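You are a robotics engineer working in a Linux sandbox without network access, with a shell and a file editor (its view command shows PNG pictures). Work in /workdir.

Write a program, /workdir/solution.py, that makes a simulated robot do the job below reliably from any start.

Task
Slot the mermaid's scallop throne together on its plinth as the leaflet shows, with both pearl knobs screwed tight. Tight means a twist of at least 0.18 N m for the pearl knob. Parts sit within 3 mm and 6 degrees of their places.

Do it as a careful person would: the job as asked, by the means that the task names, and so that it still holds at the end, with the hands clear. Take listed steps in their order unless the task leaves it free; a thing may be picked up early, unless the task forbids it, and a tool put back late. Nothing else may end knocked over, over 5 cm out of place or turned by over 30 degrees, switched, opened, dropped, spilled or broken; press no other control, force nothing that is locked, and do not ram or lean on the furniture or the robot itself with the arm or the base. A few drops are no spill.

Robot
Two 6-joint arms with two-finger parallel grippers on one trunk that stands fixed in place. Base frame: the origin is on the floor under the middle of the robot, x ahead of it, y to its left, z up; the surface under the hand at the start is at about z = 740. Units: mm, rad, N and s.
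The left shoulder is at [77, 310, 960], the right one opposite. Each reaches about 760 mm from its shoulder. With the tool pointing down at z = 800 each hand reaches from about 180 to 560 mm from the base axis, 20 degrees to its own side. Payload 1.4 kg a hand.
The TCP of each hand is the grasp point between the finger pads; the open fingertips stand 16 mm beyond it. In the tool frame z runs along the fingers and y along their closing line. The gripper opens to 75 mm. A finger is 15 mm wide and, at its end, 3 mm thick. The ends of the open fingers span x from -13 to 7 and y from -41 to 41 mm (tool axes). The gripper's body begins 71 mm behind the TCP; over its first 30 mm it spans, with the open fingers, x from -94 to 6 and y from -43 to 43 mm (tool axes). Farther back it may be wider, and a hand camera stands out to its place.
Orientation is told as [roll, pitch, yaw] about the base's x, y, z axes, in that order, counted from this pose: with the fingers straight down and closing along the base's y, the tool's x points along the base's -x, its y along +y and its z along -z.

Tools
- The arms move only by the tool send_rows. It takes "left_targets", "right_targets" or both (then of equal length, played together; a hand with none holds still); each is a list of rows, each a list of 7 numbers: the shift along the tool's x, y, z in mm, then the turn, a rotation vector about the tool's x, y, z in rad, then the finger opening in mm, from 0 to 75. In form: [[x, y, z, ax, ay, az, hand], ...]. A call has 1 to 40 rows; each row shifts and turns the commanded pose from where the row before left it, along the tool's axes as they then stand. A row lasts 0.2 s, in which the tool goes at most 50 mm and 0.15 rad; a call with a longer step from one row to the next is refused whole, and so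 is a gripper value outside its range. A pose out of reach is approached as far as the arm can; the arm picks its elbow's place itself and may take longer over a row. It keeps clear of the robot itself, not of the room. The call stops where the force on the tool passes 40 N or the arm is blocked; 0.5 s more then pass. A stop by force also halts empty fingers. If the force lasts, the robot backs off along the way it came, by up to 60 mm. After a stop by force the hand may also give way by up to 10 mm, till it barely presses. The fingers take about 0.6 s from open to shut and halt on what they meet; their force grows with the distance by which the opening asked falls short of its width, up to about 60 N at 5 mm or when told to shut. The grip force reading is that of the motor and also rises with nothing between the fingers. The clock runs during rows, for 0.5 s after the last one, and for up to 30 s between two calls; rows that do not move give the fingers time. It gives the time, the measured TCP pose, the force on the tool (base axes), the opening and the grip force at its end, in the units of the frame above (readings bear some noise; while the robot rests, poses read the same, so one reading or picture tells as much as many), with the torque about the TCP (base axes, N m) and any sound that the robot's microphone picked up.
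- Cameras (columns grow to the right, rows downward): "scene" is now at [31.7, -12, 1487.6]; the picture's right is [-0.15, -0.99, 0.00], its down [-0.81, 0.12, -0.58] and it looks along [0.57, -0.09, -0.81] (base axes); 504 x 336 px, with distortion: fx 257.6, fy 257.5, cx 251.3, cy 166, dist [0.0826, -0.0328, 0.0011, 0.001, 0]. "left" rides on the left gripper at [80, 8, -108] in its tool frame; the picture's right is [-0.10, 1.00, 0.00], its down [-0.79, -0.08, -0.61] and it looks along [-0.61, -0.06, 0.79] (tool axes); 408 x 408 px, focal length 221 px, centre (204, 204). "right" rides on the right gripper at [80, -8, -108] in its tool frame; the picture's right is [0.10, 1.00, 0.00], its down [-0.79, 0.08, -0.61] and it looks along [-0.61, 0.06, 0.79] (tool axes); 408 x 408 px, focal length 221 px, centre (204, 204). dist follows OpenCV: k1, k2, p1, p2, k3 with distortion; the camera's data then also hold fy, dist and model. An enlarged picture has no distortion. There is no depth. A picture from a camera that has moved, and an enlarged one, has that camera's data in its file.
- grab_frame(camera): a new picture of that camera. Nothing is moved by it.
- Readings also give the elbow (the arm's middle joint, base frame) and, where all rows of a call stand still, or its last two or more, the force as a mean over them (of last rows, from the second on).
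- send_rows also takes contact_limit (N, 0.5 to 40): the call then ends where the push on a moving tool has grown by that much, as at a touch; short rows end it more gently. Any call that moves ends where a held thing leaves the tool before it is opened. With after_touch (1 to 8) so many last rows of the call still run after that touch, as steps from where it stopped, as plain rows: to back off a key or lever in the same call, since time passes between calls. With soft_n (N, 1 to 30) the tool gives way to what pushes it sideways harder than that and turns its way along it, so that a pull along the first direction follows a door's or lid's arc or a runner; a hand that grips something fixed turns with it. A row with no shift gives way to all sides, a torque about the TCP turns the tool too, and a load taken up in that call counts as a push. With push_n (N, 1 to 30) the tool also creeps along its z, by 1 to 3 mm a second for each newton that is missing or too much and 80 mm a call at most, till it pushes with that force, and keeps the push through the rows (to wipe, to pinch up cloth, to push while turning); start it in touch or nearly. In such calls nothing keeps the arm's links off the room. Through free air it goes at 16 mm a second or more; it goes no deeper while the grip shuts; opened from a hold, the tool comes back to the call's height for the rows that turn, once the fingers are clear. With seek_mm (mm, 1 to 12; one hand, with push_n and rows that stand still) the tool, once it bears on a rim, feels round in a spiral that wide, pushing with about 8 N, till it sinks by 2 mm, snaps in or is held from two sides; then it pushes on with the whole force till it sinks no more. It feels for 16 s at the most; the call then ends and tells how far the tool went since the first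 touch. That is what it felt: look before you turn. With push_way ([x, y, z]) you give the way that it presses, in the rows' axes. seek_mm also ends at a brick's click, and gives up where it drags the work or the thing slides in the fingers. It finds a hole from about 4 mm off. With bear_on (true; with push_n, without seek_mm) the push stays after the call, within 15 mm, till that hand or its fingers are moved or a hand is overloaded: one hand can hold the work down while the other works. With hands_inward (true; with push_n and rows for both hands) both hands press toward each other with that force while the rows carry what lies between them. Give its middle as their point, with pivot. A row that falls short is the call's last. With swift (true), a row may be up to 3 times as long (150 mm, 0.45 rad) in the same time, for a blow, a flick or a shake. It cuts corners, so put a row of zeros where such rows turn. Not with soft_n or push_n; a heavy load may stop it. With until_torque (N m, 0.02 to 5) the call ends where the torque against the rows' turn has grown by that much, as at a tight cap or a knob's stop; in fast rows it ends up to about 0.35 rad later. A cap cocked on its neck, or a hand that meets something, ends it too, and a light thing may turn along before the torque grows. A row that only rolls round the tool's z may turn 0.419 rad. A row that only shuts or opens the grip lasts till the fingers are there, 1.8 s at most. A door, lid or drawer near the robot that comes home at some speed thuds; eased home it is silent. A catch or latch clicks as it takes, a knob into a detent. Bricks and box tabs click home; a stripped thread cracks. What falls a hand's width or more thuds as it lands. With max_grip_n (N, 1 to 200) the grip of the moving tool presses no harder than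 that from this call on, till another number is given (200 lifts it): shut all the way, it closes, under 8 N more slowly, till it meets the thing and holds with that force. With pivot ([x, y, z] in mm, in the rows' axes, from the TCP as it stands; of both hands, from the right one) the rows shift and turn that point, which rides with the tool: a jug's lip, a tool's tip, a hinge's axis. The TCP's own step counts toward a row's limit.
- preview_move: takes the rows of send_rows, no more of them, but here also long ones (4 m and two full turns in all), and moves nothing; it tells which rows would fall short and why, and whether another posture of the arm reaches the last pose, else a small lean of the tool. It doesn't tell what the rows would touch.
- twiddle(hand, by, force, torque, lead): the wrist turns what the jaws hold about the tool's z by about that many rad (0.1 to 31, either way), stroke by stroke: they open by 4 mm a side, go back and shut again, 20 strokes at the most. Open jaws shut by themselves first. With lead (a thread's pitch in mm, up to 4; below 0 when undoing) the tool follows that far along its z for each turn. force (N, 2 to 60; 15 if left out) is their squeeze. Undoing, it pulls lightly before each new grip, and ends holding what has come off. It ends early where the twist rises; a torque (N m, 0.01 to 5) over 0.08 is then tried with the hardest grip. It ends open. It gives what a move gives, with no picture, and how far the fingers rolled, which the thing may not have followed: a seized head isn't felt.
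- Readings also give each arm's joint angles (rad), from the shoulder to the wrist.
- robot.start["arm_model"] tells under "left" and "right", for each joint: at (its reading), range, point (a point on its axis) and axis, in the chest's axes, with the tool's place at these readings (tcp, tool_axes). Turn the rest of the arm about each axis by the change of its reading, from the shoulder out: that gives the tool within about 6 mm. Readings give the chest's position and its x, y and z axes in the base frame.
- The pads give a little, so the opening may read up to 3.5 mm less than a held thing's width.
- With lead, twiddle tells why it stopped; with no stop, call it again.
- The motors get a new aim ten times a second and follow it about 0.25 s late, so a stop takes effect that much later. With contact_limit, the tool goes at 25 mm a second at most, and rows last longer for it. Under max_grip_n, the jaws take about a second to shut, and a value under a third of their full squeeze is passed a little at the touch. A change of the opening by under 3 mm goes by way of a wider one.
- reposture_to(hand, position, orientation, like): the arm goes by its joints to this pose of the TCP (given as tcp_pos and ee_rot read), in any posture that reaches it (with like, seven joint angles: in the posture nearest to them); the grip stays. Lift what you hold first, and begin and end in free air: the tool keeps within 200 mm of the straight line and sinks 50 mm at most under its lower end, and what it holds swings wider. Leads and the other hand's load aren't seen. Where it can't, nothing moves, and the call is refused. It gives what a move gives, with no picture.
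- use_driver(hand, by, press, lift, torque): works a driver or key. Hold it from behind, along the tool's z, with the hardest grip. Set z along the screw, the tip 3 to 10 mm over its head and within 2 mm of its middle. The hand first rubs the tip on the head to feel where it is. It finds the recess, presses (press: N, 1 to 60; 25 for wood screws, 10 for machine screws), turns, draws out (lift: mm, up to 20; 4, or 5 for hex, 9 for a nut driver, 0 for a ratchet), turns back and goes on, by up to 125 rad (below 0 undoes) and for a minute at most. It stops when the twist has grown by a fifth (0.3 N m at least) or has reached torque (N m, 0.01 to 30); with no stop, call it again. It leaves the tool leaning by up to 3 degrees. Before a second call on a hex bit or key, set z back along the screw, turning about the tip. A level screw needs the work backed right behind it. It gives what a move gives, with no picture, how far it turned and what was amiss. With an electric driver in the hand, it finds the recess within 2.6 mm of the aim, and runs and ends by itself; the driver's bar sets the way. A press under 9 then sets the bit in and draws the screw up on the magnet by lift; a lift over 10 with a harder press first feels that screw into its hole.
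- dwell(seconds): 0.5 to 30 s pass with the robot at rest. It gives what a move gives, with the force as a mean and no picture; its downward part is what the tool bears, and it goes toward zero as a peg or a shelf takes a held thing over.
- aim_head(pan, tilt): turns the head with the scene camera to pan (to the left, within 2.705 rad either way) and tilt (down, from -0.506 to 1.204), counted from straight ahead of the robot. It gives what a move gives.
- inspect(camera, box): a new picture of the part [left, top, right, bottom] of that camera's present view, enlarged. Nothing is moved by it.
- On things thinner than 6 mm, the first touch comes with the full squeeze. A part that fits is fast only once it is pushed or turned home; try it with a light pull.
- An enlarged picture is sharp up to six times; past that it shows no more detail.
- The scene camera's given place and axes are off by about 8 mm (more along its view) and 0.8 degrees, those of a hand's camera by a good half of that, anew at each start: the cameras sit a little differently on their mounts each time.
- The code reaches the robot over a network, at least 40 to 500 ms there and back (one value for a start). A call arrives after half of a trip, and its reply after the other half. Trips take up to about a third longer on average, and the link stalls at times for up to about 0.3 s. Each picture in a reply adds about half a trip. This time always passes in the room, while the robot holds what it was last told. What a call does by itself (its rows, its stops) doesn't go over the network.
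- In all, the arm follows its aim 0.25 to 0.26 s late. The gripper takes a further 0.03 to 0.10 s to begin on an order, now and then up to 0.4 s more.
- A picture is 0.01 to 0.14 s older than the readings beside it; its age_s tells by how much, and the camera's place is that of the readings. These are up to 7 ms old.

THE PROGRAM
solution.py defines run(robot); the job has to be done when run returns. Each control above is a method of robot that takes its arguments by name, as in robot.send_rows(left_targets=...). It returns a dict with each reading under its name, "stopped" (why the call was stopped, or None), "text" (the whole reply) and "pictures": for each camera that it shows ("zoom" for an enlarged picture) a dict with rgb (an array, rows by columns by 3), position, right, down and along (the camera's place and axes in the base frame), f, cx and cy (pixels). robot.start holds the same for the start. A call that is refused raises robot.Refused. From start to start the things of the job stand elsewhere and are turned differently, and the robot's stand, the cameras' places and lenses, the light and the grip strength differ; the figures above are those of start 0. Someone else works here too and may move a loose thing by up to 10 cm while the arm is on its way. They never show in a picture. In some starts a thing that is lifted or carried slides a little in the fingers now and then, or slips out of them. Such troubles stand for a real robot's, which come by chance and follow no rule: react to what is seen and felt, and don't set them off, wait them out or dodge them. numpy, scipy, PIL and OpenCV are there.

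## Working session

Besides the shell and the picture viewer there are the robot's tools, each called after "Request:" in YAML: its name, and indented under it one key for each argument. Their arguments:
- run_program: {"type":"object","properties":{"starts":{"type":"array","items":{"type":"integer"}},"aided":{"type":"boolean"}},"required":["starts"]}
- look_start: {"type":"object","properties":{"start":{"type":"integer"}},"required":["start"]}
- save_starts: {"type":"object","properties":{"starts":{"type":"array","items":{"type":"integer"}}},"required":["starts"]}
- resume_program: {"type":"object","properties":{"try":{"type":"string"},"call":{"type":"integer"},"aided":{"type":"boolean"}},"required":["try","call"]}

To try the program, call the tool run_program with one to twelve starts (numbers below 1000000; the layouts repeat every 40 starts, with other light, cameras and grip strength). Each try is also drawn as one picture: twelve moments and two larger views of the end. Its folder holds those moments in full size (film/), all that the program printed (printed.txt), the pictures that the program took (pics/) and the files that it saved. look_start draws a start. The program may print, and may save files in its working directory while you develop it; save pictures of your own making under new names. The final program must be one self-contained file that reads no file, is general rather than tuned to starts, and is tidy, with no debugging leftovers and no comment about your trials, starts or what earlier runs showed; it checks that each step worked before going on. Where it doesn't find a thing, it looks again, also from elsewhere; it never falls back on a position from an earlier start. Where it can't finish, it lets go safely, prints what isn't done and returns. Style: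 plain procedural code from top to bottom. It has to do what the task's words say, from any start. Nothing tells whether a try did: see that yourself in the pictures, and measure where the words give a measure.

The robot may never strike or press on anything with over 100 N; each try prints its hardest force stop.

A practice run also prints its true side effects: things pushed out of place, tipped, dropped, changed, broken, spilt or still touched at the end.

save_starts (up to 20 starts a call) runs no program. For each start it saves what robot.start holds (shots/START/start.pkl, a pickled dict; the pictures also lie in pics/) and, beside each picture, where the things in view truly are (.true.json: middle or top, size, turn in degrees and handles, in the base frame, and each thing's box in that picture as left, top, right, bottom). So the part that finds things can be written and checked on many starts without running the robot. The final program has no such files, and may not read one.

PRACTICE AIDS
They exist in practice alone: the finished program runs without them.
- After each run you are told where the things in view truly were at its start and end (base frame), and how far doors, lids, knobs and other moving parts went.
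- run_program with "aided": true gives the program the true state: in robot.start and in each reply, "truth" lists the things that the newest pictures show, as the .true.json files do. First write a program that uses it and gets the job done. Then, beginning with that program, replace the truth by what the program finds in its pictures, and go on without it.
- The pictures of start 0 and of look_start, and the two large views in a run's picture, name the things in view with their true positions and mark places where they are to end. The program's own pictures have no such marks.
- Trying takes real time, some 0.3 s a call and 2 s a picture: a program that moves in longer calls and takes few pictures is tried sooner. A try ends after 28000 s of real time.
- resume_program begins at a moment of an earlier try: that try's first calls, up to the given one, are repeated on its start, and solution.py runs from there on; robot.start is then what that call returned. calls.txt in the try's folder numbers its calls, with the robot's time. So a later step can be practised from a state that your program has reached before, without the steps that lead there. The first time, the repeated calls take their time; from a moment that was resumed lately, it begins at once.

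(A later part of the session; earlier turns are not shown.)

```bash
cd /workdir && wc -l src/*.py && cat src/a_geometry.py src/b_shapes.py
```

```text
    58 src/a_geometry.py
   142 src/b_shapes.py
   169 src/c_vision.py
    72 src/d_arm.py
   174 src/e_world.py
   195 src/f_survey.py
   175 src/g_motion.py
   100 src/h_sight.py
   310 src/i_plan.py
   233 src/j_handle.py
   150 src/k_fit.py
   120 src/l_start.py
   116 src/m_knob.py
   157 src/n_job.py
    11 src/z_run.py
  2182 total
"""Builds the scallop throne: panels, rails, seat, knobs, ribs and cushion, in the leaflet's order."""
from functools import lru_cache
from itertools import product

import cv2
import numpy as np
from numpy.lib.stride_tricks import sliding_window_view
from scipy.spatial import ConvexHull
from scipy.spatial.transform import Rotation


# ---------------------------------------------------------------- poses (4 x 4, mm)

def frame(x=0., y=0., z=0., roll=0., pitch=0., yaw=0.):
    """The pose at a place, turned by degrees about x, then y, then z."""
    a, b, c = np.radians((roll, pitch, yaw))
    sa, ca, sb, cb, sc, cc = np.sin(a), np.cos(a), np.sin(b), np.cos(b), np.sin(c), np.cos(c)
    return np.array([[cc * cb, cc * sb * sa - sc * ca, cc * sb * ca + sc * sa, x],
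                     [sc * cb, sc * sb * sa + cc * ca, sc * sb * ca - cc * sa, y],
                     [-sb, cb * sa, cb * ca, z],
                     [0, 0, 0, 1]])


def inv(pose):
    back = np.eye(4)
    back[:3, :3] = pose[:3, :3].T
    back[:3, 3] = -pose[:3, 3] @ pose[:3, :3]
    return back


def from_step(step):
    """The pose for a shift and a rotation vector."""
    pose = frame(*step[:3])
    pose[:3, :3] = Rotation.from_rotvec(step[3:]).as_matrix()
    return pose


def to_step(pose):
    return np.r_[pose[:3, 3], Rotation.from_matrix(pose[:3, :3]).as_rotvec()]


def carry(pose, points):
    return np.asarray(points, float) @ pose[:3, :3].T + pose[:3, 3]


def heading(pose):
    return np.degrees(np.arctan2(pose[1, 0], pose[0, 0]))


def gap(a, b):
    """The distance (mm) and the angle (degrees) between two poses."""
    step = to_step(inv(a) @ b)
    return np.linalg.norm(step[:3]), np.degrees(np.linalg.norm(step[3:]))


def wrap(degrees):
    return (degrees + 180) % 360 - 180


# ---------------------------------------------------------------- shapes of the things
# A shape holds convex solids, which block sight and motion, and points along its edges. An edge point is a row of
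# place, direction, the normals of its two faces and its kind.

CREASE, RIM, OUTLINE = 0, 1, 2


def edge(a, b, first, second, kind=CREASE, step=4., least=1):
    a, b = np.array(a, float), np.array(b, float)
    length = np.linalg.norm(b - a)
    count = max(least, round(length / step))
    along = (np.arange(count) + 1.5) / (count + 2)
    return np.c_[a + along[:, None] * (b - a), np.tile(np.r_[(b - a) / length, first, second, kind], (count, 1))]


def ring(x, y, radius, sides=16):
    return [(x + radius * np.cos(a), y + radius * np.sin(a)) for a in np.arange(sides) * 2 * np.pi / sides]


def oblong(x, y, length, width):
    return [(x + i * length / 2, y + j * width / 2) for i, j in ((-1, -1), (1, -1), (1, 1), (-1, 1))]


def layers(outline, *heights):
    return np.array([(x, y, z) for z in heights for x, y in outline], float)


def rim(outline, z, least=4):
    """The edges round a hole, which is darker than the face that it is in."""
    points = layers(outline, z)
    return np.vstack([edge(a, b, (0, 0, 1), (0, 0, 1), RIM, 4., least) for a, b in zip(points, np.roll(points, -1, 0))])


def prism(outline, low, high, step=4., least=1):
    """The edges of an anticlockwise outline raised from low to high."""
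    points = layers(outline, 0)
    sides = np.roll(points, -1, 0) - points
    normals = np.cross(sides, (0, 0, 1)) / np.linalg.norm(sides, axis=1)[:, None]
    rows = []
    for point, side, normal, before in zip(points, sides, normals, np.roll(normals, 1, 0)):
        for z, face in ((low, -1), (high, 1)):
            rows.append(edge(point + (0, 0, z), point + side + (0, 0, z), (0, 0, face), normal, CREASE, step))
        rows.append(edge(point + (0, 0, low), point + (0, 0, high), before, normal,
                         CREASE if before @ normal < .8 else OUTLINE, step, least))
    return np.vstack(rows)


def rounded(points, step=3.):
    """The edges of a smooth convex solid, which show only where they are its outline."""
    hull = ConvexHull(points)
    normals = hull.equations[:, :3]
    return np.vstack([edge(*hull.points[np.intersect1d(hull.simplices[i], hull.simplices[j])], normals[i], normals[j],
                           OUTLINE, step)
                      for i, near in enumerate(hull.neighbors) for j in near
                      if i < j and normals[i] @ normals[j] < .9999])


def bounds(solid):
    """The planes of a convex solid's faces and of the box round it."""
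    box = np.vstack([np.c_[np.eye(3), -solid.max(0)], np.c_[-np.eye(3), solid.min(0)]])
    return np.unique(np.vstack([ConvexHull(solid).equations, box]).round(5), axis=0)


def shape(edges, solids):
    return dict(edges=np.vstack(edges), solids=solids, planes=[bounds(solid) for solid in solids])


def moved_edges(pose, edges):
    turned = (edges[:, 3:12].reshape(-1, 3) @ pose[:3, :3].T).reshape(-1, 9)
    return np.c_[carry(pose, edges[:, :3]), turned, edges[:, 12]]


def moved_planes(pose, planes):
    return planes @ inv(pose)


def plate(outline, pieces, step=6.):
    """A 6 mm plate that stands in its x-z plane."""
    upright = frame(roll=90)
    return shape([moved_edges(upright, prism(outline, -3, 3, step, 5))],
                 [carry(upright, layers(piece, -3, 3)) for piece in pieces])


def notched_plate(length, height, notch, top):
    """A plate with two notches, 15 mm deep, in its top or bottom; its origin is the middle of its foot."""
    stops = (length / 2, notch + 3.4, notch - 3.4, 3.4 - notch, -3.4 - notch, -length / 2)
    levels = (0, 0, 15, 15, 0, 0, 15, 15, 0, 0)
    outline = [(-length / 2, 0), (length / 2, 0)] + [(x, height - z) for x, z in zip(np.repeat(stops, 2)[1:-1], levels)]
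    pieces = [oblong(0, height / 2 - 7.5, length, height - 15)]
    pieces += [oblong((a + b) / 2, height / 2, a - b, height) for a, b in zip(stops[::2], stops[1::2])]
    if top:
        return plate(outline, pieces)
    return plate([(-x, height - z) for x, z in outline], [[(-x, height - z) for x, z in piece] for piece in pieces])


def rib_plate(x, z, half, cap, lean):
    """A rib that leans to +x, given by its head; its origin is the middle of its shoulder."""
    head = carry(frame(x, z, yaw=-lean), [(half * np.cos(a), cap * np.sin(a), 0) for a in np.linspace(0, np.pi, 9)])
    blade = [(9.35, 0), *head[:, :2], (-9.35, 0)]
    return plate([(-6, 0), (-6, -TENON), (6, -TENON), (6, 0)] + blade, [blade, oblong(0, -TENON / 2 + 1, 12, TENON + 2)], 3.)


def board(length, width, height, holes):
    outline = oblong(0, 0, length, width)
    return [prism(outline, 0, height, 6.)] + [rim(hole, height, 16 // len(hole)) for hole in holes], [layers(outline, 0, height)]


TABLE = 740.
TENON = 16.
POSTS = ((-68, -35), (68, -35))
POST_TOP = 97.
HEADS = dict(purple=(32.9, 39.9, 10.4, 12.7, 42), orange=(35.7, 64.1, 14.7, 13.2, 28),
             yellow=(23.9, 84.6, 18.8, 13.5, 15), pink=(0, 93.2, 20.6, 13.9, 0))
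ROWS = (-63, -21, 21, 63)
KNOB_PROFILE = ((9.3, 0), (13.2, 4), (13.2, 17), (11.3, 21), (5.5, 24))
CUSHION_PROFILE = ((.75, 0), (.95, 3.4), (1, 9), (.95, 15.2))


def make_shapes():
    shapes = {colour: rib_plate(*head) for colour, head in HEADS.items()}
    shapes['panel'] = notched_plate(90, 70, 28, True)
    shapes['rail'] = notched_plate(116, 30, 45, False)
    edges, solids = board(190, 150, 20, [oblong(x, 0, 6.8, 90.8) for x in (-45, 45)])
    shapes['plinth'] = shape(edges + [prism(ring(*post, 2.9), 20, POST_TOP - 1) for post in POSTS],
                             solids + [layers(ring(*post, 2.9, 8), 20, POST_TOP) for post in POSTS])
    edges, solids = board(170, 110, 7, [ring(*post, 3.7) for post in POSTS])
    comb = oblong(0, 40, 156, 22)
    shapes['seat'] = shape(edges + [prism(comb, 7, 23, 6.)] + [rim(oblong(21 * k, 40, 12.8, 6.8), 23) for k in range(-3, 4)],
                           solids + [layers(comb, 6, 23)])
    shapes['rib rack'] = shape(*board(200, 160, 22, [oblong(x, y, 12.8, 7.1) for x in (-75, 25) for y in ROWS]))
    shapes['plate rack'] = shape(*board(140, 160, 16, [oblong(0, y, 122, 7.2) for y in ROWS]))
    barrel = np.vstack([layers(ring(0, 0, radius, 20), z) for radius, z in KNOB_PROFILE])
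    shapes['knob'] = shape([rounded(barrel)], [barrel[::2]])
    outline = np.array([np.sign(point) * np.abs(point) ** .5 * (43, 27.9) for point in ring(0, 0, 1, 32)])
    barrel = np.vstack([layers(outline * scale, z) for scale, z in CUSHION_PROFILE])
    shapes['cushion'] = shape([rounded(barrel), rim(ring(0, 0, 4)[::-1], 17, 1)], [barrel[::2]])
    return shapes


SHAPES = make_shapes()
```

```bash
cd /workdir && cat src/c_vision.py src/d_arm.py
```

```text
# ---------------------------------------------------------------- matching shapes to pictures
# A view is a picture with its camera's pose and lens. Blockers are the planes of solids that may hide an edge.

def make_view(rgb, pose, focal, cx, cy):
    image = cv2.GaussianBlur(rgb.astype(np.float32), (0, 0), .7)
    gain = 130 / max(40., float(np.percentile(image, 75)))
    return dict(image=image * gain, gain=gain, pose=pose, focal=focal, centre=np.array([cx, cy]) - .5)


def project(view, points):
    local = carry(inv(view['pose']), points)
    return local[:, :2] / np.maximum(local[:, 2:], 1.) * view['focal'] + view['centre'], local


def hidden(points, eye, blockers):
    """Tells for each point whether a solid lies between it and the eye."""
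    blockers = [planes for planes in blockers if (planes @ np.r_[eye, 1]).max() > 0]
    if not blockers or not len(points):
        return np.zeros(len(points), bool)
    planes, starts = np.vstack(blockers), np.cumsum([0] + [len(planes) for planes in blockers[:-1]])
    height = points @ planes[:, :3].T + planes[:, 3] + .4
    rise = (eye - points) @ planes[:, :3].T
    cross = -height / np.where(abs(rise) < 1e-9, 1e-9, rise)
    enter = np.maximum.reduceat(np.where(rise < 0, cross, 0), starts, 1)
    leave = np.minimum.reduceat(np.where(rise >= 0, cross, 1), starts, 1)
    return (enter.clip(0) < leave.clip(None, 1)).any(1)


def seen_edges(view, form, pose, blockers):
    """The edge points of a shape at a pose that the view can show."""
    eye = carry(inv(pose), view['pose'][:3, 3])
    edges = form['edges']
    sight = eye - edges[:, :3]
    first, second = (sight * edges[:, 6:9]).sum(1) > 0, (sight * edges[:, 9:12]).sum(1) > 0
    edges = edges[np.where(edges[:, 12] == OUTLINE, first ^ second, first | second)]
    edges = edges[~hidden(edges[:, :3], eye, form['planes'])]
    return edges[~hidden(carry(pose, edges[:, :3]), view['pose'][:3, 3], blockers)]


def edge_pixels(view, edges, pose):
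    """Each edge point's pixel, its normal in the picture, its place before the camera, and whether it's in the frame."""
    pixels, local = project(view, carry(pose, edges[:, :3]))
    along = project(view, carry(pose, edges[:, :3] + .01 * edges[:, 3:6]))[0] - pixels
    normals = along[:, ::-1] * (1, -1) / (np.linalg.norm(along, axis=1)[:, None] + 1e-12)
    inside = (pixels > 3).all(1) & (pixels < np.array(view['image'].shape[1::-1]) - 4).all(1) & (local[:, 2] > 20)
    return pixels, normals, local, inside


def edge_offsets(view, pixels, normals, kinds, reach):
    """How far along each normal the picture has a step of colour; infinite where it has none."""
    steps = np.arange(-reach - 1.5, reach + 1.51, .5)
    profile = 0
    for aside in (-1.5, 0, 1.5):
        at = (pixels + aside * normals[:, ::-1] * (1, -1))[:, None] + steps[:, None] * normals[:, None]
        profile = profile + cv2.remap(view['image'], at.astype(np.float32), None, cv2.INTER_LINEAR,
                                      borderMode=cv2.BORDER_REPLICATE) / 3
    change = profile[:, 2:] - profile[:, :-2]
    strength = np.where((kinds == RIM)[:, None] & (change.sum(2) > 0), 0, np.linalg.norm(change, axis=2))
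    before, middle, after, steps = strength[:, :-2], strength[:, 1:-1], strength[:, 2:], steps[2:-2]
    merit = np.where((middle >= before) & (middle >= after) & (middle > 3),
                     np.sqrt(middle) * np.exp(-(steps / reach) ** 2), 0)
    best = np.arange(len(pixels)), merit.argmax(1)
    before, middle, after = before[best], middle[best], after[best]
    offsets = steps[best[1]] + .25 * (before - after) / np.minimum(before - 2 * middle + after, -1e-6)
    return np.where(merit[best] > 0, offsets, np.inf)


def refine(views, edge_sets, pose, guess, spread, reaches=(4, 3, 2, 2, 1.5)):
    """Draws a pose onto the edges in the views, within spread (mm and degrees, own axes) of the guess.

    Returns the pose, the share of its edge points that each view bears out, and its remaining spread.
    """
    stiffness = 1 / (np.array(spread, float) * np.r_[1, 1, 1, np.radians((1, 1, 1))] + 1e-6) ** 2
    for reach in reaches:
        slopes, misses, scales, shares = [np.zeros((0, 6))], [[]], [[]], []
        for view, edges in zip(views, edge_sets):
            pixels, normals, local, inside = edge_pixels(view, edges, pose)
            if inside.sum() < 3:
                shares.append(0.)
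                continue
            edges, pixels, normals, local = edges[inside], pixels[inside], normals[inside], local[inside]
            grain = max(1., view['focal'] / 600) ** .5
            miss = edge_offsets(view, pixels, normals, edges[:, 12], reach * grain)
            shares.append(np.exp(-(miss / grain) ** 2).mean())
            slope = np.c_[normals, -(normals * local[:, :2]).sum(1) / local[:, 2]] * (view['focal'] / local[:, 2:])
            slope = slope @ view['pose'][:3, :3].T @ pose[:3, :3]
            found = np.isfinite(miss)
            slopes.append(np.c_[slope, np.cross(edges[:, :3], slope)][found])
            misses.append(miss[found])
            scales.append(np.full(found.sum(), reach * grain / 4))
        slopes, misses, scales = np.vstack(slopes), np.concatenate(misses), np.concatenate(scales)
        drift, step = to_step(inv(guess) @ pose), np.zeros(6)
        for widen in (3, 2, 1, 1):
            weights = .25 / (scales ** 2 + ((misses - slopes @ step) / widen) ** 2)
            normal = slopes.T @ (slopes * weights[:, None]) + np.diag(stiffness)
            step = np.linalg.solve(normal, slopes.T @ (weights * misses) - stiffness * drift)
        pose = pose @ from_step(step)
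    return pose, np.array(shares), np.sqrt(np.diag(np.linalg.inv(normal))) * np.r_[1, 1, 1, np.degrees((1, 1, 1))]


def direction_maps(view, blur):
    """For twelve directions, how clearly each pixel lies near an edge that faces that way."""
    if blur in view:
        return view[blur]
    image = cv2.GaussianBlur(view['image'], (0, 0), .7)
    gx, gy = cv2.Sobel(image, -1, 1, 0) / 8, cv2.Sobel(image, -1, 0, 1) / 8
    xx, xy, yy = (gx * gx).sum(2), (gx * gy).sum(2), (gy * gy).sum(2)
    size = np.sqrt(xx + yy)
    maps = np.array([((xx * np.cos(a) ** 2 + xy * np.sin(2 * a) + yy * np.sin(a) ** 2) / (size ** 2 + 1e-6)) ** 6
                     * size / (size + 4) for a in np.arange(12) * np.pi / 12], np.float32)
    view[blur] = np.array([cv2.GaussianBlur(layer, (0, 0), blur) for layer in maps - maps.mean(0)])
    return view[blur]


def sweep(view, trials, reach, stride, count):
    """Slides each trial (edge points, pose) over the picture by up to reach pixels; returns the best poses."""
    half = int(np.ceil(reach / stride))
    margin = 2 * half * stride
    maps = np.pad(direction_maps(view, max(1., .7 * stride)), ((0, 0), (margin, margin), (margin, margin)))
    windows = sliding_window_view(maps, (margin + 1, margin + 1), (1, 2))[..., ::stride, ::stride]
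    peaks = []
    for edges, pose in trials:
        edges = edges[::len(edges) // 300 + 1]
        pixels, normals, local, _ = edge_pixels(view, edges, pose)
        corners = np.round(pixels).astype(int) + half * stride
        near = (corners >= 0).all(1) & (corners < windows.shape[2:0:-1]).all(1)
        if near.sum() < 5:
            continue
        ways = np.round(np.arctan2(normals[near, 1], normals[near, 0]) * 12 / np.pi).astype(int) % 12
        votes = windows[ways, corners[near, 1], corners[near, 0]].sum(0) / len(edges)
        rows, columns = np.nonzero(votes == cv2.dilate(votes, np.ones((5, 5))))
        for k in np.argsort(-votes[rows, columns])[:count]:
            shift = np.array([columns[k] - half, rows[k] - half, 0]) * stride * np.median(local[near, 2]) / view['focal']
            peaks.append((votes[rows[k], columns[k]], frame(*view['pose'][:3, :3] @ shift) @ pose))
    best = []
    for _, pose in sorted(peaks, key=lambda peak: -peak[0]):
        if len(best) < count and all(np.any(np.array(gap(pose, other)) > (3, 3)) for other in best):
            best.append(pose)
    return best


def locate(views, form, guess, spread, blockers, reach=0., turns=(0,), depths=(0,), hints=()):
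    """The pose of a shape near a guess, as refine gives it; the first view is searched reach mm round."""
    edge_sets = [seen_edges(view, form, guess, blocking) for view, blocking in zip(views, blockers)]
    starts = [guess, *hints]
    if reach and len(edge_sets[0]):
        view = views[0]
        middle = carry(guess, edge_sets[0][:, :3].mean(0))
        sight = middle - view['pose'][:3, 3]
        distance = np.linalg.norm(sight)
        sight /= distance
        trials = [(edge_sets[0], frame(*middle) @ from_step(np.r_[sight * depth, sight * np.radians(turn)])
                   @ frame(*-middle) @ guess) for turn in turns for depth in depths]
        pixels = reach * view['focal'] / distance
        starts += sweep(view, trials, pixels, int(pixels // 25) + 1, 4)
    fits = [refine(views, edge_sets, start, guess, spread) for start in starts]
    counts, usual = [len(edges) for edges in edge_sets], (np.array(spread) + .3) * np.r_[1, 1, 1, np.radians((1, 1, 1))]
    return max(fits, key=lambda fit: fit[1] @ counts - ((to_step(inv(guess) @ fit[0]) / usual) ** 2).sum() / 6)


def support(view, edges, poses):
    """How well the view bears out the edge points at each of many poses that differ little."""
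    _, normals, _, inside = edge_pixels(view, edges, poses[len(poses) // 2])
    ways = np.round(np.arctan2(normals[inside, 1], normals[inside, 0]) * 12 / np.pi).astype(int) % 12
    local = (inv(view['pose']) @ poses)[:, :3] @ np.c_[edges[inside, :3], np.ones(inside.sum())].T
    x, y = np.round(local[:, :2] / local[:, 2:] * view['focal'] + view['centre'][:, None]).astype(int).transpose(1, 0, 2)
    maps = direction_maps(view, 1.5)
    return maps[ways, y.clip(0, maps.shape[1] - 1), x.clip(0, maps.shape[2] - 1)].sum(1)

# ---------------------------------------------------------------- the arms' joints

SIDES = dict(left=-1, right=1)
LOWEST = np.array([-2.583, -1.536, .035, -1.536, .035, -2.059])
HIGHEST = np.array([3.019, 2.059, 3.054, 1.536, 3.107, 2.059])
STIFFNESS = np.array([80, 80, 80, 10, 10, 10])
UPPER_ARM, FOREARM = 264., np.hypot(245, 60)
FLANGE = frame(166.3, 0, -44, pitch=90)
DOWN = frame(pitch=180)


def shoulder(hand):
    return np.array([60., -300 * SIDES[hand], 960])


def links(hand, joints):
    """The poses of the six links and of the tool."""
    side, (a, b, c, d, e, f) = SIDES[hand], np.degrees(joints)
    poses = [frame(*shoulder(hand), yaw=side * a)]
    for step in (frame(20, pitch=b), frame(z=UPPER_ARM, pitch=c - 90), frame(245, 0, 60, pitch=d),
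                 frame(74, yaw=side * (90 - e)), frame(roll=side * f), FLANGE):
        poses.append(poses[-1] @ step)
    return poses


def solve(hand, poses):
    """The joint angles for one or many poses of the tool, and how many mm the arm could still stretch."""
    side, wrist = SIDES[hand], poses @ inv(FLANGE)
    x, y, z = np.moveaxis(wrist[..., :3, 3] - shoulder(hand), -1, 0)
    pan = np.arctan2(y, x)
    ahead = np.cos(pan)[..., None] * wrist[..., 0, :3] + np.sin(pan)[..., None] * wrist[..., 1, :3]
    aside = np.cos(pan)[..., None] * wrist[..., 1, :3] - np.sin(pan)[..., None] * wrist[..., 0, :3]
    pitch = np.arctan2(-wrist[..., 2, 0], ahead[..., 0])
    up = np.sin(pitch)[..., None] * ahead + np.cos(pitch)[..., None] * wrist[..., 2, :3]
    out, rise = np.hypot(x, y) - 20 - 74 * np.cos(pitch), z + 74 * np.sin(pitch)
    span = np.hypot(out, rise)
    bend = np.arccos(np.clip((span ** 2 - UPPER_ARM ** 2 - FOREARM ** 2) / (2 * UPPER_ARM * FOREARM), -1, 1))
    upper = np.arctan2(out, rise) - np.arctan2(FOREARM * np.sin(bend), UPPER_ARM + FOREARM * np.cos(bend))
    elbow = bend + np.arctan2(60, 245)
    joints = np.stack([side * pan, upper, elbow, pitch - upper - elbow + np.pi / 2,
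                       np.pi / 2 - side * np.arcsin(aside[..., 0].clip(-1, 1)),
                       side * np.arctan2(up[..., 1], up[..., 2])], -1)
    return joints, UPPER_ARM + FOREARM - span


def leeway(hand, poses):
    """How far the poses are from the end of the arm's reach, in mm; a degree at a joint's limit counts 2 mm."""
    joints, slack = solve(hand, poses)
    return np.minimum(slack, 2 * np.degrees(np.minimum(joints - LOWEST, HIGHEST - joints).min(-1)))


def jacobian(hand, joints):
    poses, side = links(hand, joints), SIDES[hand]
    axes = [pose[:3, k] * sign for pose, k, sign in zip(poses, (2, 1, 1, 1, 2, 0), (side, 1, 1, 1, -side, side))]
    return np.array([np.r_[np.cross(axis, poses[-1][:3, 3] - pose[:3, 3]), axis] for axis, pose in zip(axes, poses)]).T


def pointing(place, yaw=0., pitch=0.):
    """The tool's pose with the fingers down, raised forward by pitch and then turned by yaw."""
    return frame(*place, pitch=-pitch, yaw=yaw) @ DOWN


def nudged(pose, step):
    """A pose shifted, and turned about its own origin, in the base's axes."""
    return frame(*(pose[:3, 3] + step[:3])) @ from_step(np.r_[0, 0, 0, step[3:]]) @ frame(*-pose[:3, 3]) @ pose


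def between(a, b):
    """The step that nudges pose a into pose b."""
    return np.r_[b[:3, 3] - a[:3, 3], to_step(b @ inv(a))[3:]]
```

```bash
cd /workdir && cat src/e_world.py src/f_survey.py src/g_motion.py
```

```text
# ---------------------------------------------------------------- what is known of the room
# Each thing has a kind of shape and a pose on its holder: another thing, a hand, or None for the room.

THINGS = {}
ARMS = {}
ROBOT = {}


class Trouble(Exception):
    """A step did not work."""


def read_pose(hand):
    reply = ROBOT['reply']
    return frame(*reply[hand + '_tcp_pos'], *np.degrees(reply[hand + '_ee_rot'])) @ DOWN


def width(hand):
    return ROBOT['reply'][hand + '_gripper_width']


def error_likeness(a, b):
    """How the errors of the tool's pose in two postures go together."""
    (joints_a, jacobian_a), (joints_b, jacobian_b) = a, b
    near = np.exp(-((joints_a - joints_b) ** 2).sum() / 2)
    return (jacobian_a @ jacobian_b.T * (.03 ** 2 + .012 ** 2 * near)
            + np.diag([15, 15, 8, .01, .01, .02]) ** 2 + np.diag([5, 5, 3, .004, .004, .007]) ** 2 * near)


def arm_error(hand, pose):
    """The step from a pose as read to the true pose, learned from the hand camera's sightings."""
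    sightings = ARMS[hand]['sightings']
    if not sightings:
        return np.zeros(6)
    joints = solve(hand, pose)[0]
    here = joints, jacobian(hand, joints)
    learned = np.hstack([error_likeness(here, posture) for posture, _ in sightings]) @ ARMS[hand]['weights']
    return learned + ARMS[hand]['rest'] * np.exp(-((joints - sightings[-1][0][0]) ** 2).sum() / .5)


def learn_error(hand, true_pose):
    arm, read = ARMS[hand], read_pose(hand)
    joints = solve(hand, read)[0]
    arm['sightings'] = [old for old in arm['sightings'] if abs(old[0][0] - joints).max() > .08][-24:]
    arm['sightings'].append(((joints, jacobian(hand, joints)), between(read, true_pose)))
    postures, errors = zip(*arm['sightings'])
    noise = np.array([1.5, 1.5, 1, .005, .005, .006]) ** 2
    likeness = np.block([[error_likeness(a, b) for b in postures] for a in postures])
    arm['weights'] = np.linalg.solve(likeness + np.diag(np.tile(noise, len(errors))), np.concatenate(errors))
    arm['rest'] = noise * arm['weights'][-6:]


def tool_pose(hand):
    read = read_pose(hand)
    return nudged(read, arm_error(hand, read))


def as_read(hand, pose):
    """What the readings will say with the tool truly at this pose."""
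    read = pose
    for _ in range(3):
        read = nudged(pose, -arm_error(hand, read))
    return read


def place(name):
    if name is None or name in SIDES:
        return tool_pose(name) if name else np.eye(4)
    return place(THINGS[name]['on']) @ THINGS[name]['pose']


def put(name, pose, on):
    THINGS[name].update(on=on, pose=inv(place(on)) @ pose)


def family(name):
    """A thing and all that rests on it."""
    return [name] + [member for other, thing in THINGS.items() if thing['on'] == name for member in family(other)]


def form_of(name):
    return SHAPES[THINGS[name]['kind']]


def joined(parts):
    """One shape from pairs of shape and pose."""
    return dict(edges=np.vstack([moved_edges(pose, form['edges']) for form, pose in parts]),
                planes=[moved_planes(pose, planes) for form, pose in parts for planes in form['planes']],
                solids=[carry(pose, solid) for form, pose in parts for solid in form['solids']])


def whole(name):
    return joined([(form_of(member), inv(place(name)) @ place(member)) for member in family(name)])


def block(x0, x1, y0, y1, z0, z1):
    return layers(oblong((x0 + x1) / 2, (y0 + y1) / 2, x1 - x0, y1 - y0), z0, z1)


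def wire(solids, step=8.):
    """A shape from solids alone, with points along their sides."""
    return shape([rounded(solid, step) for solid in solids], solids)


FINGER = wire([np.vstack([block(-7, 7, -.5, 3.5, 16, 16), block(-31, 7, -.5, 8.5, -12, -12)]),
               np.vstack([block(-31, 7, 0, 8.5, -12, -12), block(-72, 7, 1, 24, -49, -49), block(-95, 7, 2, 25, -66, -66)])])
PALM = wire([block(-95, 7, -47, 47, -105, -65), block(-85, -3, -40, 40, -250, -105), block(-10, 75, -14, 14, -135, -112),
             block(66, 102, -24, 24, -134, -96)], 12.)
LIMBS = [wire(solids, 30.) for solids in ([block(-35, 35, -35, 35, 0, 300)],
                                          [block(-35, 70, -34, 34, -30, 85), block(40, 275, -27, 27, 33, 90)],
                                          [block(-30, 105, -32, 32, -28, 65)])]
DECK = wire([block(-100, 175, -400, 400, 790, 855)], 20.)


@lru_cache
def gripper(opening):
    mirror = np.diag([1., -1, 1, 1])
    return joined([(PALM, np.eye(4)), (FINGER, frame(y=opening / 2)), (FINGER, mirror @ frame(y=opening / 2))])


@lru_cache
def claw(opening):
    """The gripper as it may bump into things, with the gap between its fingers filled."""
    return joined([(PALM, np.eye(4)),
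                   (wire([np.vstack([carry(frame(y=opening / 2), solid) * (1, side, 1) for side in (-1, 1)])
                          for solid in FINGER['solids']]), np.eye(4))])


def arm_parts(hand):
    poses = links(hand, solve(hand, read_pose(hand))[0])
    return [(gripper(round(width(hand))), tool_pose(hand)), *zip(LIMBS, poses[1:])]


def blockers(skip=()):
    """The planes of all known solids but those of the things to skip."""
    parts = [(form_of(name), place(name)) for name in THINGS if name not in skip]
    parts += arm_parts('left') + arm_parts('right') + [(DECK, np.eye(4))]
    return [moved_planes(pose, planes) for form, pose in parts for planes in form['planes']]


def obstacle(form, pose):
    points = carry(pose, np.vstack([form['edges'][::2, :3], *form['solids']]))
    return points, [moved_planes(pose, planes) for planes in form['planes']], points.min(0), points.max(0)


def obstacles(skip=()):
    return [obstacle(DECK, np.eye(4))] + [obstacle(form_of(name), place(name)) for name in THINGS if name not in skip]


def outside(points, solids):
    return min((planes[:, :3] @ points.T + planes[:, 3:]).max(0).min() for planes in solids)


def clearance(form, pose, room, most=40.):
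    """How far a shape at a pose is from the obstacles, up to most mm."""
    points, planes, low, high = obstacle(form, pose)
    for other_points, other_planes, other_low, other_high in room:
        if (other_low < high + most).all() and (other_high > low - most).all():
            most = min(most, outside(points, other_planes), outside(other_points, planes))
    return most


def over_table(form, pose):
    return carry(pose, np.vstack(form['solids']))[:, 2].min() - TABLE


def reach(hand, poses):
    """The arm's leeway at many true poses that lie near each other."""
    poses = np.array(poses)
    error = arm_error(hand, poses.reshape(-1, 4, 4)[poses.size // 32])
    read = from_step(np.r_[0, 0, 0, -error[3:]]) @ poses
    read[..., :3, 3] = poses[..., :3, 3] - error[:3]
    return leeway(hand, read)

# ---------------------------------------------------------------- finding the things with the head camera

BOARDS = ('plinth', 'seat', 'plate rack', 'rib rack')
MAP_FAR, MAP_LEFT, MAP_SCALE, MAP_SIZE = 780., 520., 1.5, (820, 440)
ON_TABLE = (30, 30, .001, .001, .001, 10)
NEAR_TABLE = (30, 30, 8, .8, .8, 10)
FREE = (30, 30, 30, 5, 5, 8)
SURE = .6  # the share of a board's edges that a picture must bear out


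def camera_pose(picture):
    pose = frame(*picture['position'])
    pose[:3, :3] = Rotation.from_matrix(np.c_[picture['right'], picture['down'], picture['along']]).as_matrix()
    return pose


def enlarged(camera, pose, lens, points, least):
    """A view by a camera at this pose of the part of its picture that holds the points."""
    size = np.array(lens['rgb'].shape[1::-1])
    pixels = project(dict(pose=pose, focal=lens['f'], centre=np.array([lens['cx'], lens['cy']])), points)[0].clip(0, size)
    half = size / 2 * np.clip((np.ptp(pixels, axis=0) / size).max(), least, .95)
    middle = ((pixels.min(0) + pixels.max(0)) / 2).clip(half, size - half)
    box = [int(round(value)) for value in (*(middle - half), *(middle + half))]
    picture = ROBOT['controls'].inspect(camera=camera, box=box)['pictures']['zoom']
    return make_view(picture['rgb'], pose, picture['f'], picture['cx'], picture['cy'])


def head_view(points):
    return enlarged('scene', ROBOT['head'], ROBOT['lens'], points, 1 / 6)


def surround(name, margin):
    """The corners of a box round a thing and all that rests on it."""
    points = np.vstack(whole(name)['solids'])
    return carry(place(name), block(*np.c_[points.min(0) - margin, points.max(0) + margin].ravel()))


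def map_from(views):
    """A view of the table from straight above a camera, pieced together from its pictures."""
    eye = views[0]['pose'][:3, 3]
    pose, focal = frame(*eye, roll=180, yaw=-90), (eye[2] - TABLE) / MAP_SCALE
    centre = np.array([MAP_LEFT - eye[1], MAP_FAR - eye[0]]) / MAP_SCALE
    image = np.zeros((*MAP_SIZE[::-1], 3), np.float32)
    for view in views:
        into, out_of = ([[f, 0, c[0]], [0, f, c[1]], [0, 0, 1]] for f, c in ((focal, centre), (view['focal'], view['centre'])))
        warp = into @ pose[:3, :3].T @ view['pose'][:3, :3] @ np.linalg.inv(out_of)
        cv2.warpPerspective(view['image'] / view['gain'], warp, MAP_SIZE, image, cv2.INTER_LINEAR, cv2.BORDER_TRANSPARENT)
    return dict(image=image * (130 / float(np.percentile(image[image > 0], 75))), pose=pose, focal=focal, centre=centre)


def table_map():
    return map_from([head_view(layers(oblong(430, y, 540, 420), TABLE)) for y in (-440, 280, -80)])


def map_point(chart, pixel, height):
    """The point at this height over the table that a pixel of the map shows."""
    ray = chart['pose'][:3, :3] @ np.r_[(np.array(pixel) - chart['centre']) / chart['focal'], 1]
    return chart['pose'][:3, 3] + ray * (TABLE + height - chart['pose'][2, 3]) / ray[2]


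def covered(chart, names, margin=0):
    """The map's pixels that these things and the grippers hide."""
    mask = np.zeros(chart['image'].shape[:2], np.uint8)
    for form, pose in [(form_of(name), place(name)) for name in names] + [arm_parts(hand)[0] for hand in ARMS]:
        for solid in form['solids']:
            pixels, local = project(chart, carry(pose, solid))
            if local[:, 2].min() > 20:
                cv2.fillConvexPoly(mask, cv2.convexHull(pixels.round().astype(np.int32)), 1)
    return cv2.dilate(mask, np.ones((2 * margin + 1,) * 2)) > 0


def loose_boards():
    return [name for name in BOARDS if THINGS[name]['on'] is None]


def on_boards():
    return [member for name in loose_boards() for member in family(name)]


def flat(pose):
    return frame(*pose[:2, 3], TABLE, yaw=heading(pose))


def bare_table(chart):
    """The map's pixels that show bare table: the smooth stretch of one tint next to the boards."""
    image = cv2.GaussianBlur(chart['image'], (0, 0), 1) + 5
    boards = covered(chart, on_boards(), 2)
    beside = (cv2.dilate(boards.astype(np.uint8), np.ones((41, 41))) > 0) & ~boards
    tint, light = image / image.mean(2, keepdims=True), np.log(image.mean(2))
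    slope = np.hypot(cv2.Sobel(light, -1, 1, 0), cv2.Sobel(light, -1, 0, 1)) / 8
    plain = (abs(tint - np.median(tint[beside], 0)).max(2) < .06) & (slope < .025) & ~boards
    plain = cv2.morphologyEx((plain & (light > np.median(light[beside]) - .6)).astype(np.uint8), cv2.MORPH_OPEN, np.ones((5, 5)))
    count, labels = cv2.connectedComponents(plain, connectivity=4)
    return np.isin(labels, 1 + np.nonzero(np.bincount(labels[beside], minlength=count)[1:] > 300)[0])


def board_on_map(chart, name):
    """The best match of a board's outline and holes anywhere on the map."""
    base, form = form_of(name), whole(name)
    turns = (0,) if name == 'seat' else (0, 180)
    trials = []
    for y in (-420, -80, 260):
        for yaw in range(0, 360 // len(turns), 5):
            pose = frame(430, y, TABLE, yaw=yaw)
            edges = seen_edges(chart, base, pose, [])
            trials.append((edges[edges[:, 2] < 25], pose))
    fits = [locate([chart], form, flat(pose) @ frame(yaw=turn), NEAR_TABLE, [[]])
            for pose in sweep(chart, trials, 180, 3, 8) for turn in turns]
    fits = sorted(fits, key=lambda fit: -fit[1][0])[:4]
    fits = [locate([chart], form, flat(pose), NEAR_TABLE, [[]], 18, (-4, -2, 0, 2, 4))
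            for pose, _, _ in fits]
    return max(fits, key=lambda fit: fit[1][0])


def cushion_on_map(chart):
    """The largest patch of deep red, if it's about the cushion's size."""
    red, green, blue = np.moveaxis(cv2.GaussianBlur(chart['image'], (0, 0), 1) + 3, 2, 0)
    mask = (red > 2.1 * green) & (blue > .85 * green) & (blue < .75 * red) & ~covered(chart, family('rib rack')[1:])
    patches = cv2.findContours(cv2.morphologyEx(mask.astype(np.uint8), cv2.MORPH_OPEN, np.ones((5, 5))),
                               cv2.RETR_EXTERNAL, cv2.CHAIN_APPROX_NONE)[0]
    patch = max(patches, key=cv2.contourArea, default=None)
    if patch is None or not 2800 < cv2.contourArea(patch) * MAP_SCALE ** 2 < 7000:
        return None
    moments = cv2.moments(patch)
    middle = map_point(chart, (moments['m10'] / moments['m00'], moments['m01'] / moments['m00']), 9)
    yaw = -90 - np.degrees(np.arctan2(2 * moments['mu11'], moments['mu20'] - moments['mu02'])) / 2
    return frame(*middle[:2], TABLE, yaw=yaw)


def knobs_on_map(chart):
    """Pale domes of a knob's size that stand on the table and fall off to all sides, the clearest first."""
    image = cv2.GaussianBlur(chart['image'], (0, 0), 1) + 5
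    light, tint = np.log(image.mean(2)), image / image.mean(2, keepdims=True)
    bare, boards = bare_table(chart), covered(chart, on_boards())
    coloured = abs(tint - np.median(tint[bare], 0)).max(2) > .12
    glow = cv2.GaussianBlur(light, (0, 0), 5) - cv2.GaussianBlur(light, (0, 0), 9)
    found = []
    for row, column in zip(*np.nonzero((glow == cv2.dilate(glow, np.ones((15, 15)))) & (glow > .005) & ~boards)):
        rings = np.array([ring(row, column, radius) for radius in (4, 7, 10, 12, 14, 22)]).round().astype(int)
        rings = tuple(rings.clip(0, np.array(bare.shape) - 1).transpose(2, 0, 1))
        fall = light[rings][0] - light[rings][2:5].min(0)
        beside = light[rings][5][bare[rings][5]]
        if (len(beside) > 3 and (bare | boards)[rings][5].mean() > .45 and (coloured & ~boards)[rings][:4].mean() < .08
                and light[rings][0].mean() > np.median(beside) - .06):
            found.append((np.percentile(fall, 15), frame(*map_point(chart, (column, row), 16)[:2], TABLE)))
    return [pose for fall, pose in sorted(found, key=lambda knob: -knob[0]) if fall > .05]


def longest_side(outline, way):
    """The pose on an outline's longest side that faces about this way, with its x pointing outward."""
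    hull = ConvexHull(outline)
    lengths = np.linalg.norm(np.diff(hull.points[hull.simplices], axis=1)[:, 0], axis=1)
    x, y, offset = hull.equations[(lengths * (hull.equations[:, :2] @ way > .8)).argmax()]
    return frame(z=TABLE, yaw=np.degrees(np.arctan2(y, x))) @ frame(-offset)


def note_fixture(name, solid, pose, step):
    SHAPES[name], THINGS[name] = wire([solid], step), dict(kind=name, on=None, pose=pose)


def note_clutter(chart):
    """Notes the table's outline, the wall at its right, and whatever else stands on it to keep clear of."""
    known = covered(chart, THINGS, 8)
    free = cv2.morphologyEx((bare_table(chart) | known).astype(np.uint8), cv2.MORPH_CLOSE, np.ones((9, 9)))
    hull = cv2.convexHull(cv2.findNonZero(bare_table(chart).astype(np.uint8)))
    table = [map_point(chart, pixel, 0)[:2] for pixel in hull[:, 0]]
    ROBOT['table'] = ConvexHull(table).equations
    note_fixture('wall', block(12, 200, -100, 900, 0, 700), longest_side(table, (0, -1)), 100.)
    inside = cv2.erode(cv2.fillConvexPoly(np.zeros_like(free), hull, 1), np.ones((13, 13)))
    rest = cv2.morphologyEx(inside & (1 - free), cv2.MORPH_OPEN, np.ones((11, 11)))
    for number, patch in enumerate(cv2.findContours(rest, cv2.RETR_EXTERNAL, cv2.CHAIN_APPROX_SIMPLE)[0]):
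        outline = [map_point(chart, pixel, 0)[:2] for pixel in cv2.approxPolyDP(cv2.convexHull(patch), 3, True)[:, 0]]
        if len(outline) > 2 and np.ptp(outline, axis=0)[1] > 250:
            pose = longest_side(outline, (-1, 0))
            corners = carry(inv(pose), layers(outline, TABLE))
            foot = corners[corners[:, 0] > -25, 1]
            leaflet = [block(-200, front, foot.min(), foot.max(), z, z) for front, z in ((0, 0), (-125, 270))]
            note_fixture(f'leaflet {number}', np.vstack(leaflet), pose, 15.)
        elif len(outline) > 2:
            note_fixture(f'clutter {number}', layers(outline, 0, 35), frame(z=TABLE), 15.)


def level_head():
    """Corrects the head camera's height and tilt, so that the boards that it has found lie flat on the table."""
    rows, misses = [], []
    for pose in map(place, BOARDS):
        rows += [np.r_[1, pose[0, 3] - 430, pose[1, 3]] / 1.5, (0, 125, 0), (0, 0, 125)]
        misses += [(pose[2, 3] - TABLE) / 1.5, -125 * pose[0, 2], -125 * pose[1, 2]]
    rise, slope_x, slope_y = np.linalg.lstsq(np.array(rows), misses, rcond=None)[0]
    correction = frame(430, 0, TABLE) @ from_step(np.r_[0, 0, -rise, -slope_y, slope_x, 0]) @ frame(-430, 0, -TABLE)
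    ROBOT['head'] = correction @ ROBOT['head']
    for name in BOARDS:
        put(name, flat(correction @ place(name)), None)
    return correction


# ---------------------------------------------------------------- moving the arms
# An arm's aim is the pose, as read, that it was last told to take.

UP = np.array([0, 0, 1.])


def act(control, **arguments):
    ROBOT['reply'] = getattr(ROBOT['controls'], control)(**arguments)
    return ROBOT['reply']


def line(a, b, stride, least=1):
    """Poses from a to b, at most stride mm apart."""
    step = between(a, b)
    count = max(least, int(max(np.linalg.norm(step[:3]) / stride, np.linalg.norm(step[3:]) / .1)) + 1)
    return [nudged(a, step * (k + 1) / count) for k in range(count)]


def play(hand, aims, **options):
    """Leads an arm's aim through these poses, one a row; tells whether it ran to the end."""
    arm = ARMS[hand]
    rows = [[*to_step(inv(a) @ b).tolist(), float(arm['opening'])] for a, b in zip([arm['aim']] + aims, aims)]
    for first in range(0, len(rows), 40):
        reply = act('send_rows', **{hand + '_targets': rows[first:first + 40]}, **options)
        if reply['stopped'] or 'out of reach' in reply['text']:
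            arm['aim'] = read_pose(hand)
            return False
    arm['aim'] = aims[-1]
    return True


def grip(hand, opening, force=200):
    ARMS[hand]['opening'] = opening
    play(hand, [ARMS[hand]['aim']] * 2, max_grip_n=force)


def lag(hand):
    """The step from the tool to its aim, which in free air is the joints' sag and friction."""
    return between(read_pose(hand), ARMS[hand]['aim'])


def glide(hand, pose, stride=15.):
    """Moves the tool straight to a true pose, with the lag that it has."""
    return play(hand, line(ARMS[hand]['aim'], nudged(as_read(hand, pose), lag(hand)), stride))


def shift(hand, step, stride=15.):
    """Moves the aim by a step in the base's axes."""
    aim = ARMS[hand]['aim']
    return play(hand, line(aim, nudged(aim, np.r_[step, np.zeros(6 - len(step))]), stride))


def lift(hand, height, stride=6.):
    """Raises the tool straight up, as far as the arm reaches."""
    aim = ARMS[hand]['aim']
    way = line(aim, frame(z=height) @ aim, stride)
    play(hand, way[:max(1, np.append(leeway(hand, np.array(way)) > 2, False).argmin())])


def settle(hand, pose, within=1.5, tries=3):
    """Makes up for the joints' sag and friction till the tool rests at a true pose."""
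    for _ in range(tries):
        miss = between(tool_pose(hand), pose)
        if np.linalg.norm(miss * (1, 1, .6, 50, 50, 50)) < within:
            break
        shift(hand, .8 * miss)


def relax(hand):
    """Takes the load off the joints."""
    play(hand, line(ARMS[hand]['aim'], read_pose(hand), 15))


def pressing(hand, aim, force, point):
    """The aim that makes the soft joints press with this force (N) at a point, while the tool stays where it is."""
    joints = solve(hand, aim)[0]
    wrench = np.r_[force, np.cross(point - aim[:3, 3], force)] / 1000
    return links(hand, joints + jacobian(hand, joints).T @ wrench / STIFFNESS)[-1]


def swing(hand, start, end, arc):
    """Poses by the joints from start to end, the shoulder raised by arc rad on the way."""
    a, b = solve(hand, np.array([start, end]))[0]
    count = 3
    while True:
        times = np.linspace(0, 1, count + 1)
        eased = times - .8 * np.sin(2 * np.pi * times) / (2 * np.pi)
        direct = a + np.outer(eased, b - a)
        joints = direct + np.outer(np.sin(np.pi * times), arc * np.array([0, -1, -.3, .7, 0, 0]))
        joints = joints.clip(np.minimum(direct, LOWEST + .15), np.maximum(direct, HIGHEST - .15))
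        poses = [start] + [links(hand, angles)[-1] for angles in joints[1:-1]] + [end]
        longest = (np.max([gap(*pair) for pair in zip(poses, poses[1:])], 0) / (48, 8.3)).max()
        if longest < 1:
            return poses[1:]
        count = int(count * longest) + 1


def outward(hand, point):
    ray = (point - shoulder(hand)) * (1, 1, 0)
    return ray / np.linalg.norm(ray)


def load(hand):
    """The shape of the gripper and what it holds."""
    return joined([(claw(round(max(width(hand), ARMS[hand]['opening']))), np.eye(4))]
                  + [(form_of(name), THINGS[name]['pose']) for name in family(hand)[1:]])


def route(hand, pose):
    """The aims of the shortest clear way to a true pose."""
    form, room, ends = load(hand), obstacles(family(hand)), (ARMS[hand]['aim'], as_read(hand, pose))

    def room_at(aim):
        true = nudged(aim, arm_error(hand, aim))
        return min(clearance(form, true, room), over_table(form, true))

    exits = []
    for end in ends:
        least, across = min(room_at(end) - 2, 12), np.cross(outward(hand, end[:3, 3]), UP)
        ways = [(0, [], end)]
        for height in (40, 80, 120):
            for lean in (0, .15, .3):
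                top = nudged(end, np.r_[height * UP, lean * across])
                way = line(end, top, 20)
                if leeway(hand, np.array(way)).min() > 5 and min(map(room_at, way)) > least:
                    ways.append((height, way, top))
                    break
        exits.append(ways)
    best = None
    choices = sorted(product(*exits, (0, .15, .3, .5)), key=lambda choice: choice[0][0] + choice[1][0] + 400 * choice[2])
    for (_, way_out, start), (_, way_in, end), arc in choices:
        middle, spare = swing(hand, start, end, arc), 0.
        floors = [(aim, room_at(aim) - 2) for aim in (start, end)]
        for aim in middle[:-1]:
            spare = min(spare, room_at(aim) - min(30, *[floor + .25 * gap(aim, near)[0] for near, floor in floors]))
            if best and spare <= best[0]:
                break
        else:
            best = spare, way_out + middle + way_in[-2::-1] + [ends[1]] * bool(way_in)
            if spare == 0:
                break
    if best[0] < -22 or leeway(hand, ends[1]) < 0:
        raise Trouble(f'the {hand} arm has no clear way')
    return best[1]


def travel(hand, pose):
    """Takes the tool to a true pose; where a joint comes to its end, it finds a new way from there."""
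    for _ in range(3):
        if np.any(np.array(gap(read_pose(hand), ARMS[hand]['aim'])) > (12, 3)):
            ARMS[hand]['aim'] = read_pose(hand)
        if play(hand, route(hand, pose)):
            return
        if ROBOT['reply']['stopped']:
            break
    raise Trouble(f'the {hand} arm was stopped on its way')


def travel_over(hand, pose, rise):
    """Takes the tool to rise mm over a true pose, or a little lower where the arm doesn't reach so high."""
    poses = [frame(z=rise - less) @ pose for less in (0, 5, 10, 15)]
    travel(hand, poses[np.append(reach(hand, poses[:-1]) > 5, True).argmax()])


def park(hand):
    """Takes an arm out of the way and out of the head camera's sight."""
    pose = pointing((260, -390 * SIDES[hand], 1130), 0, 35)
    if gap(tool_pose(hand), pose)[0] > 60:
        travel(hand, pose)


def other(hand):
    return 'left' if hand == 'right' else 'right'
```

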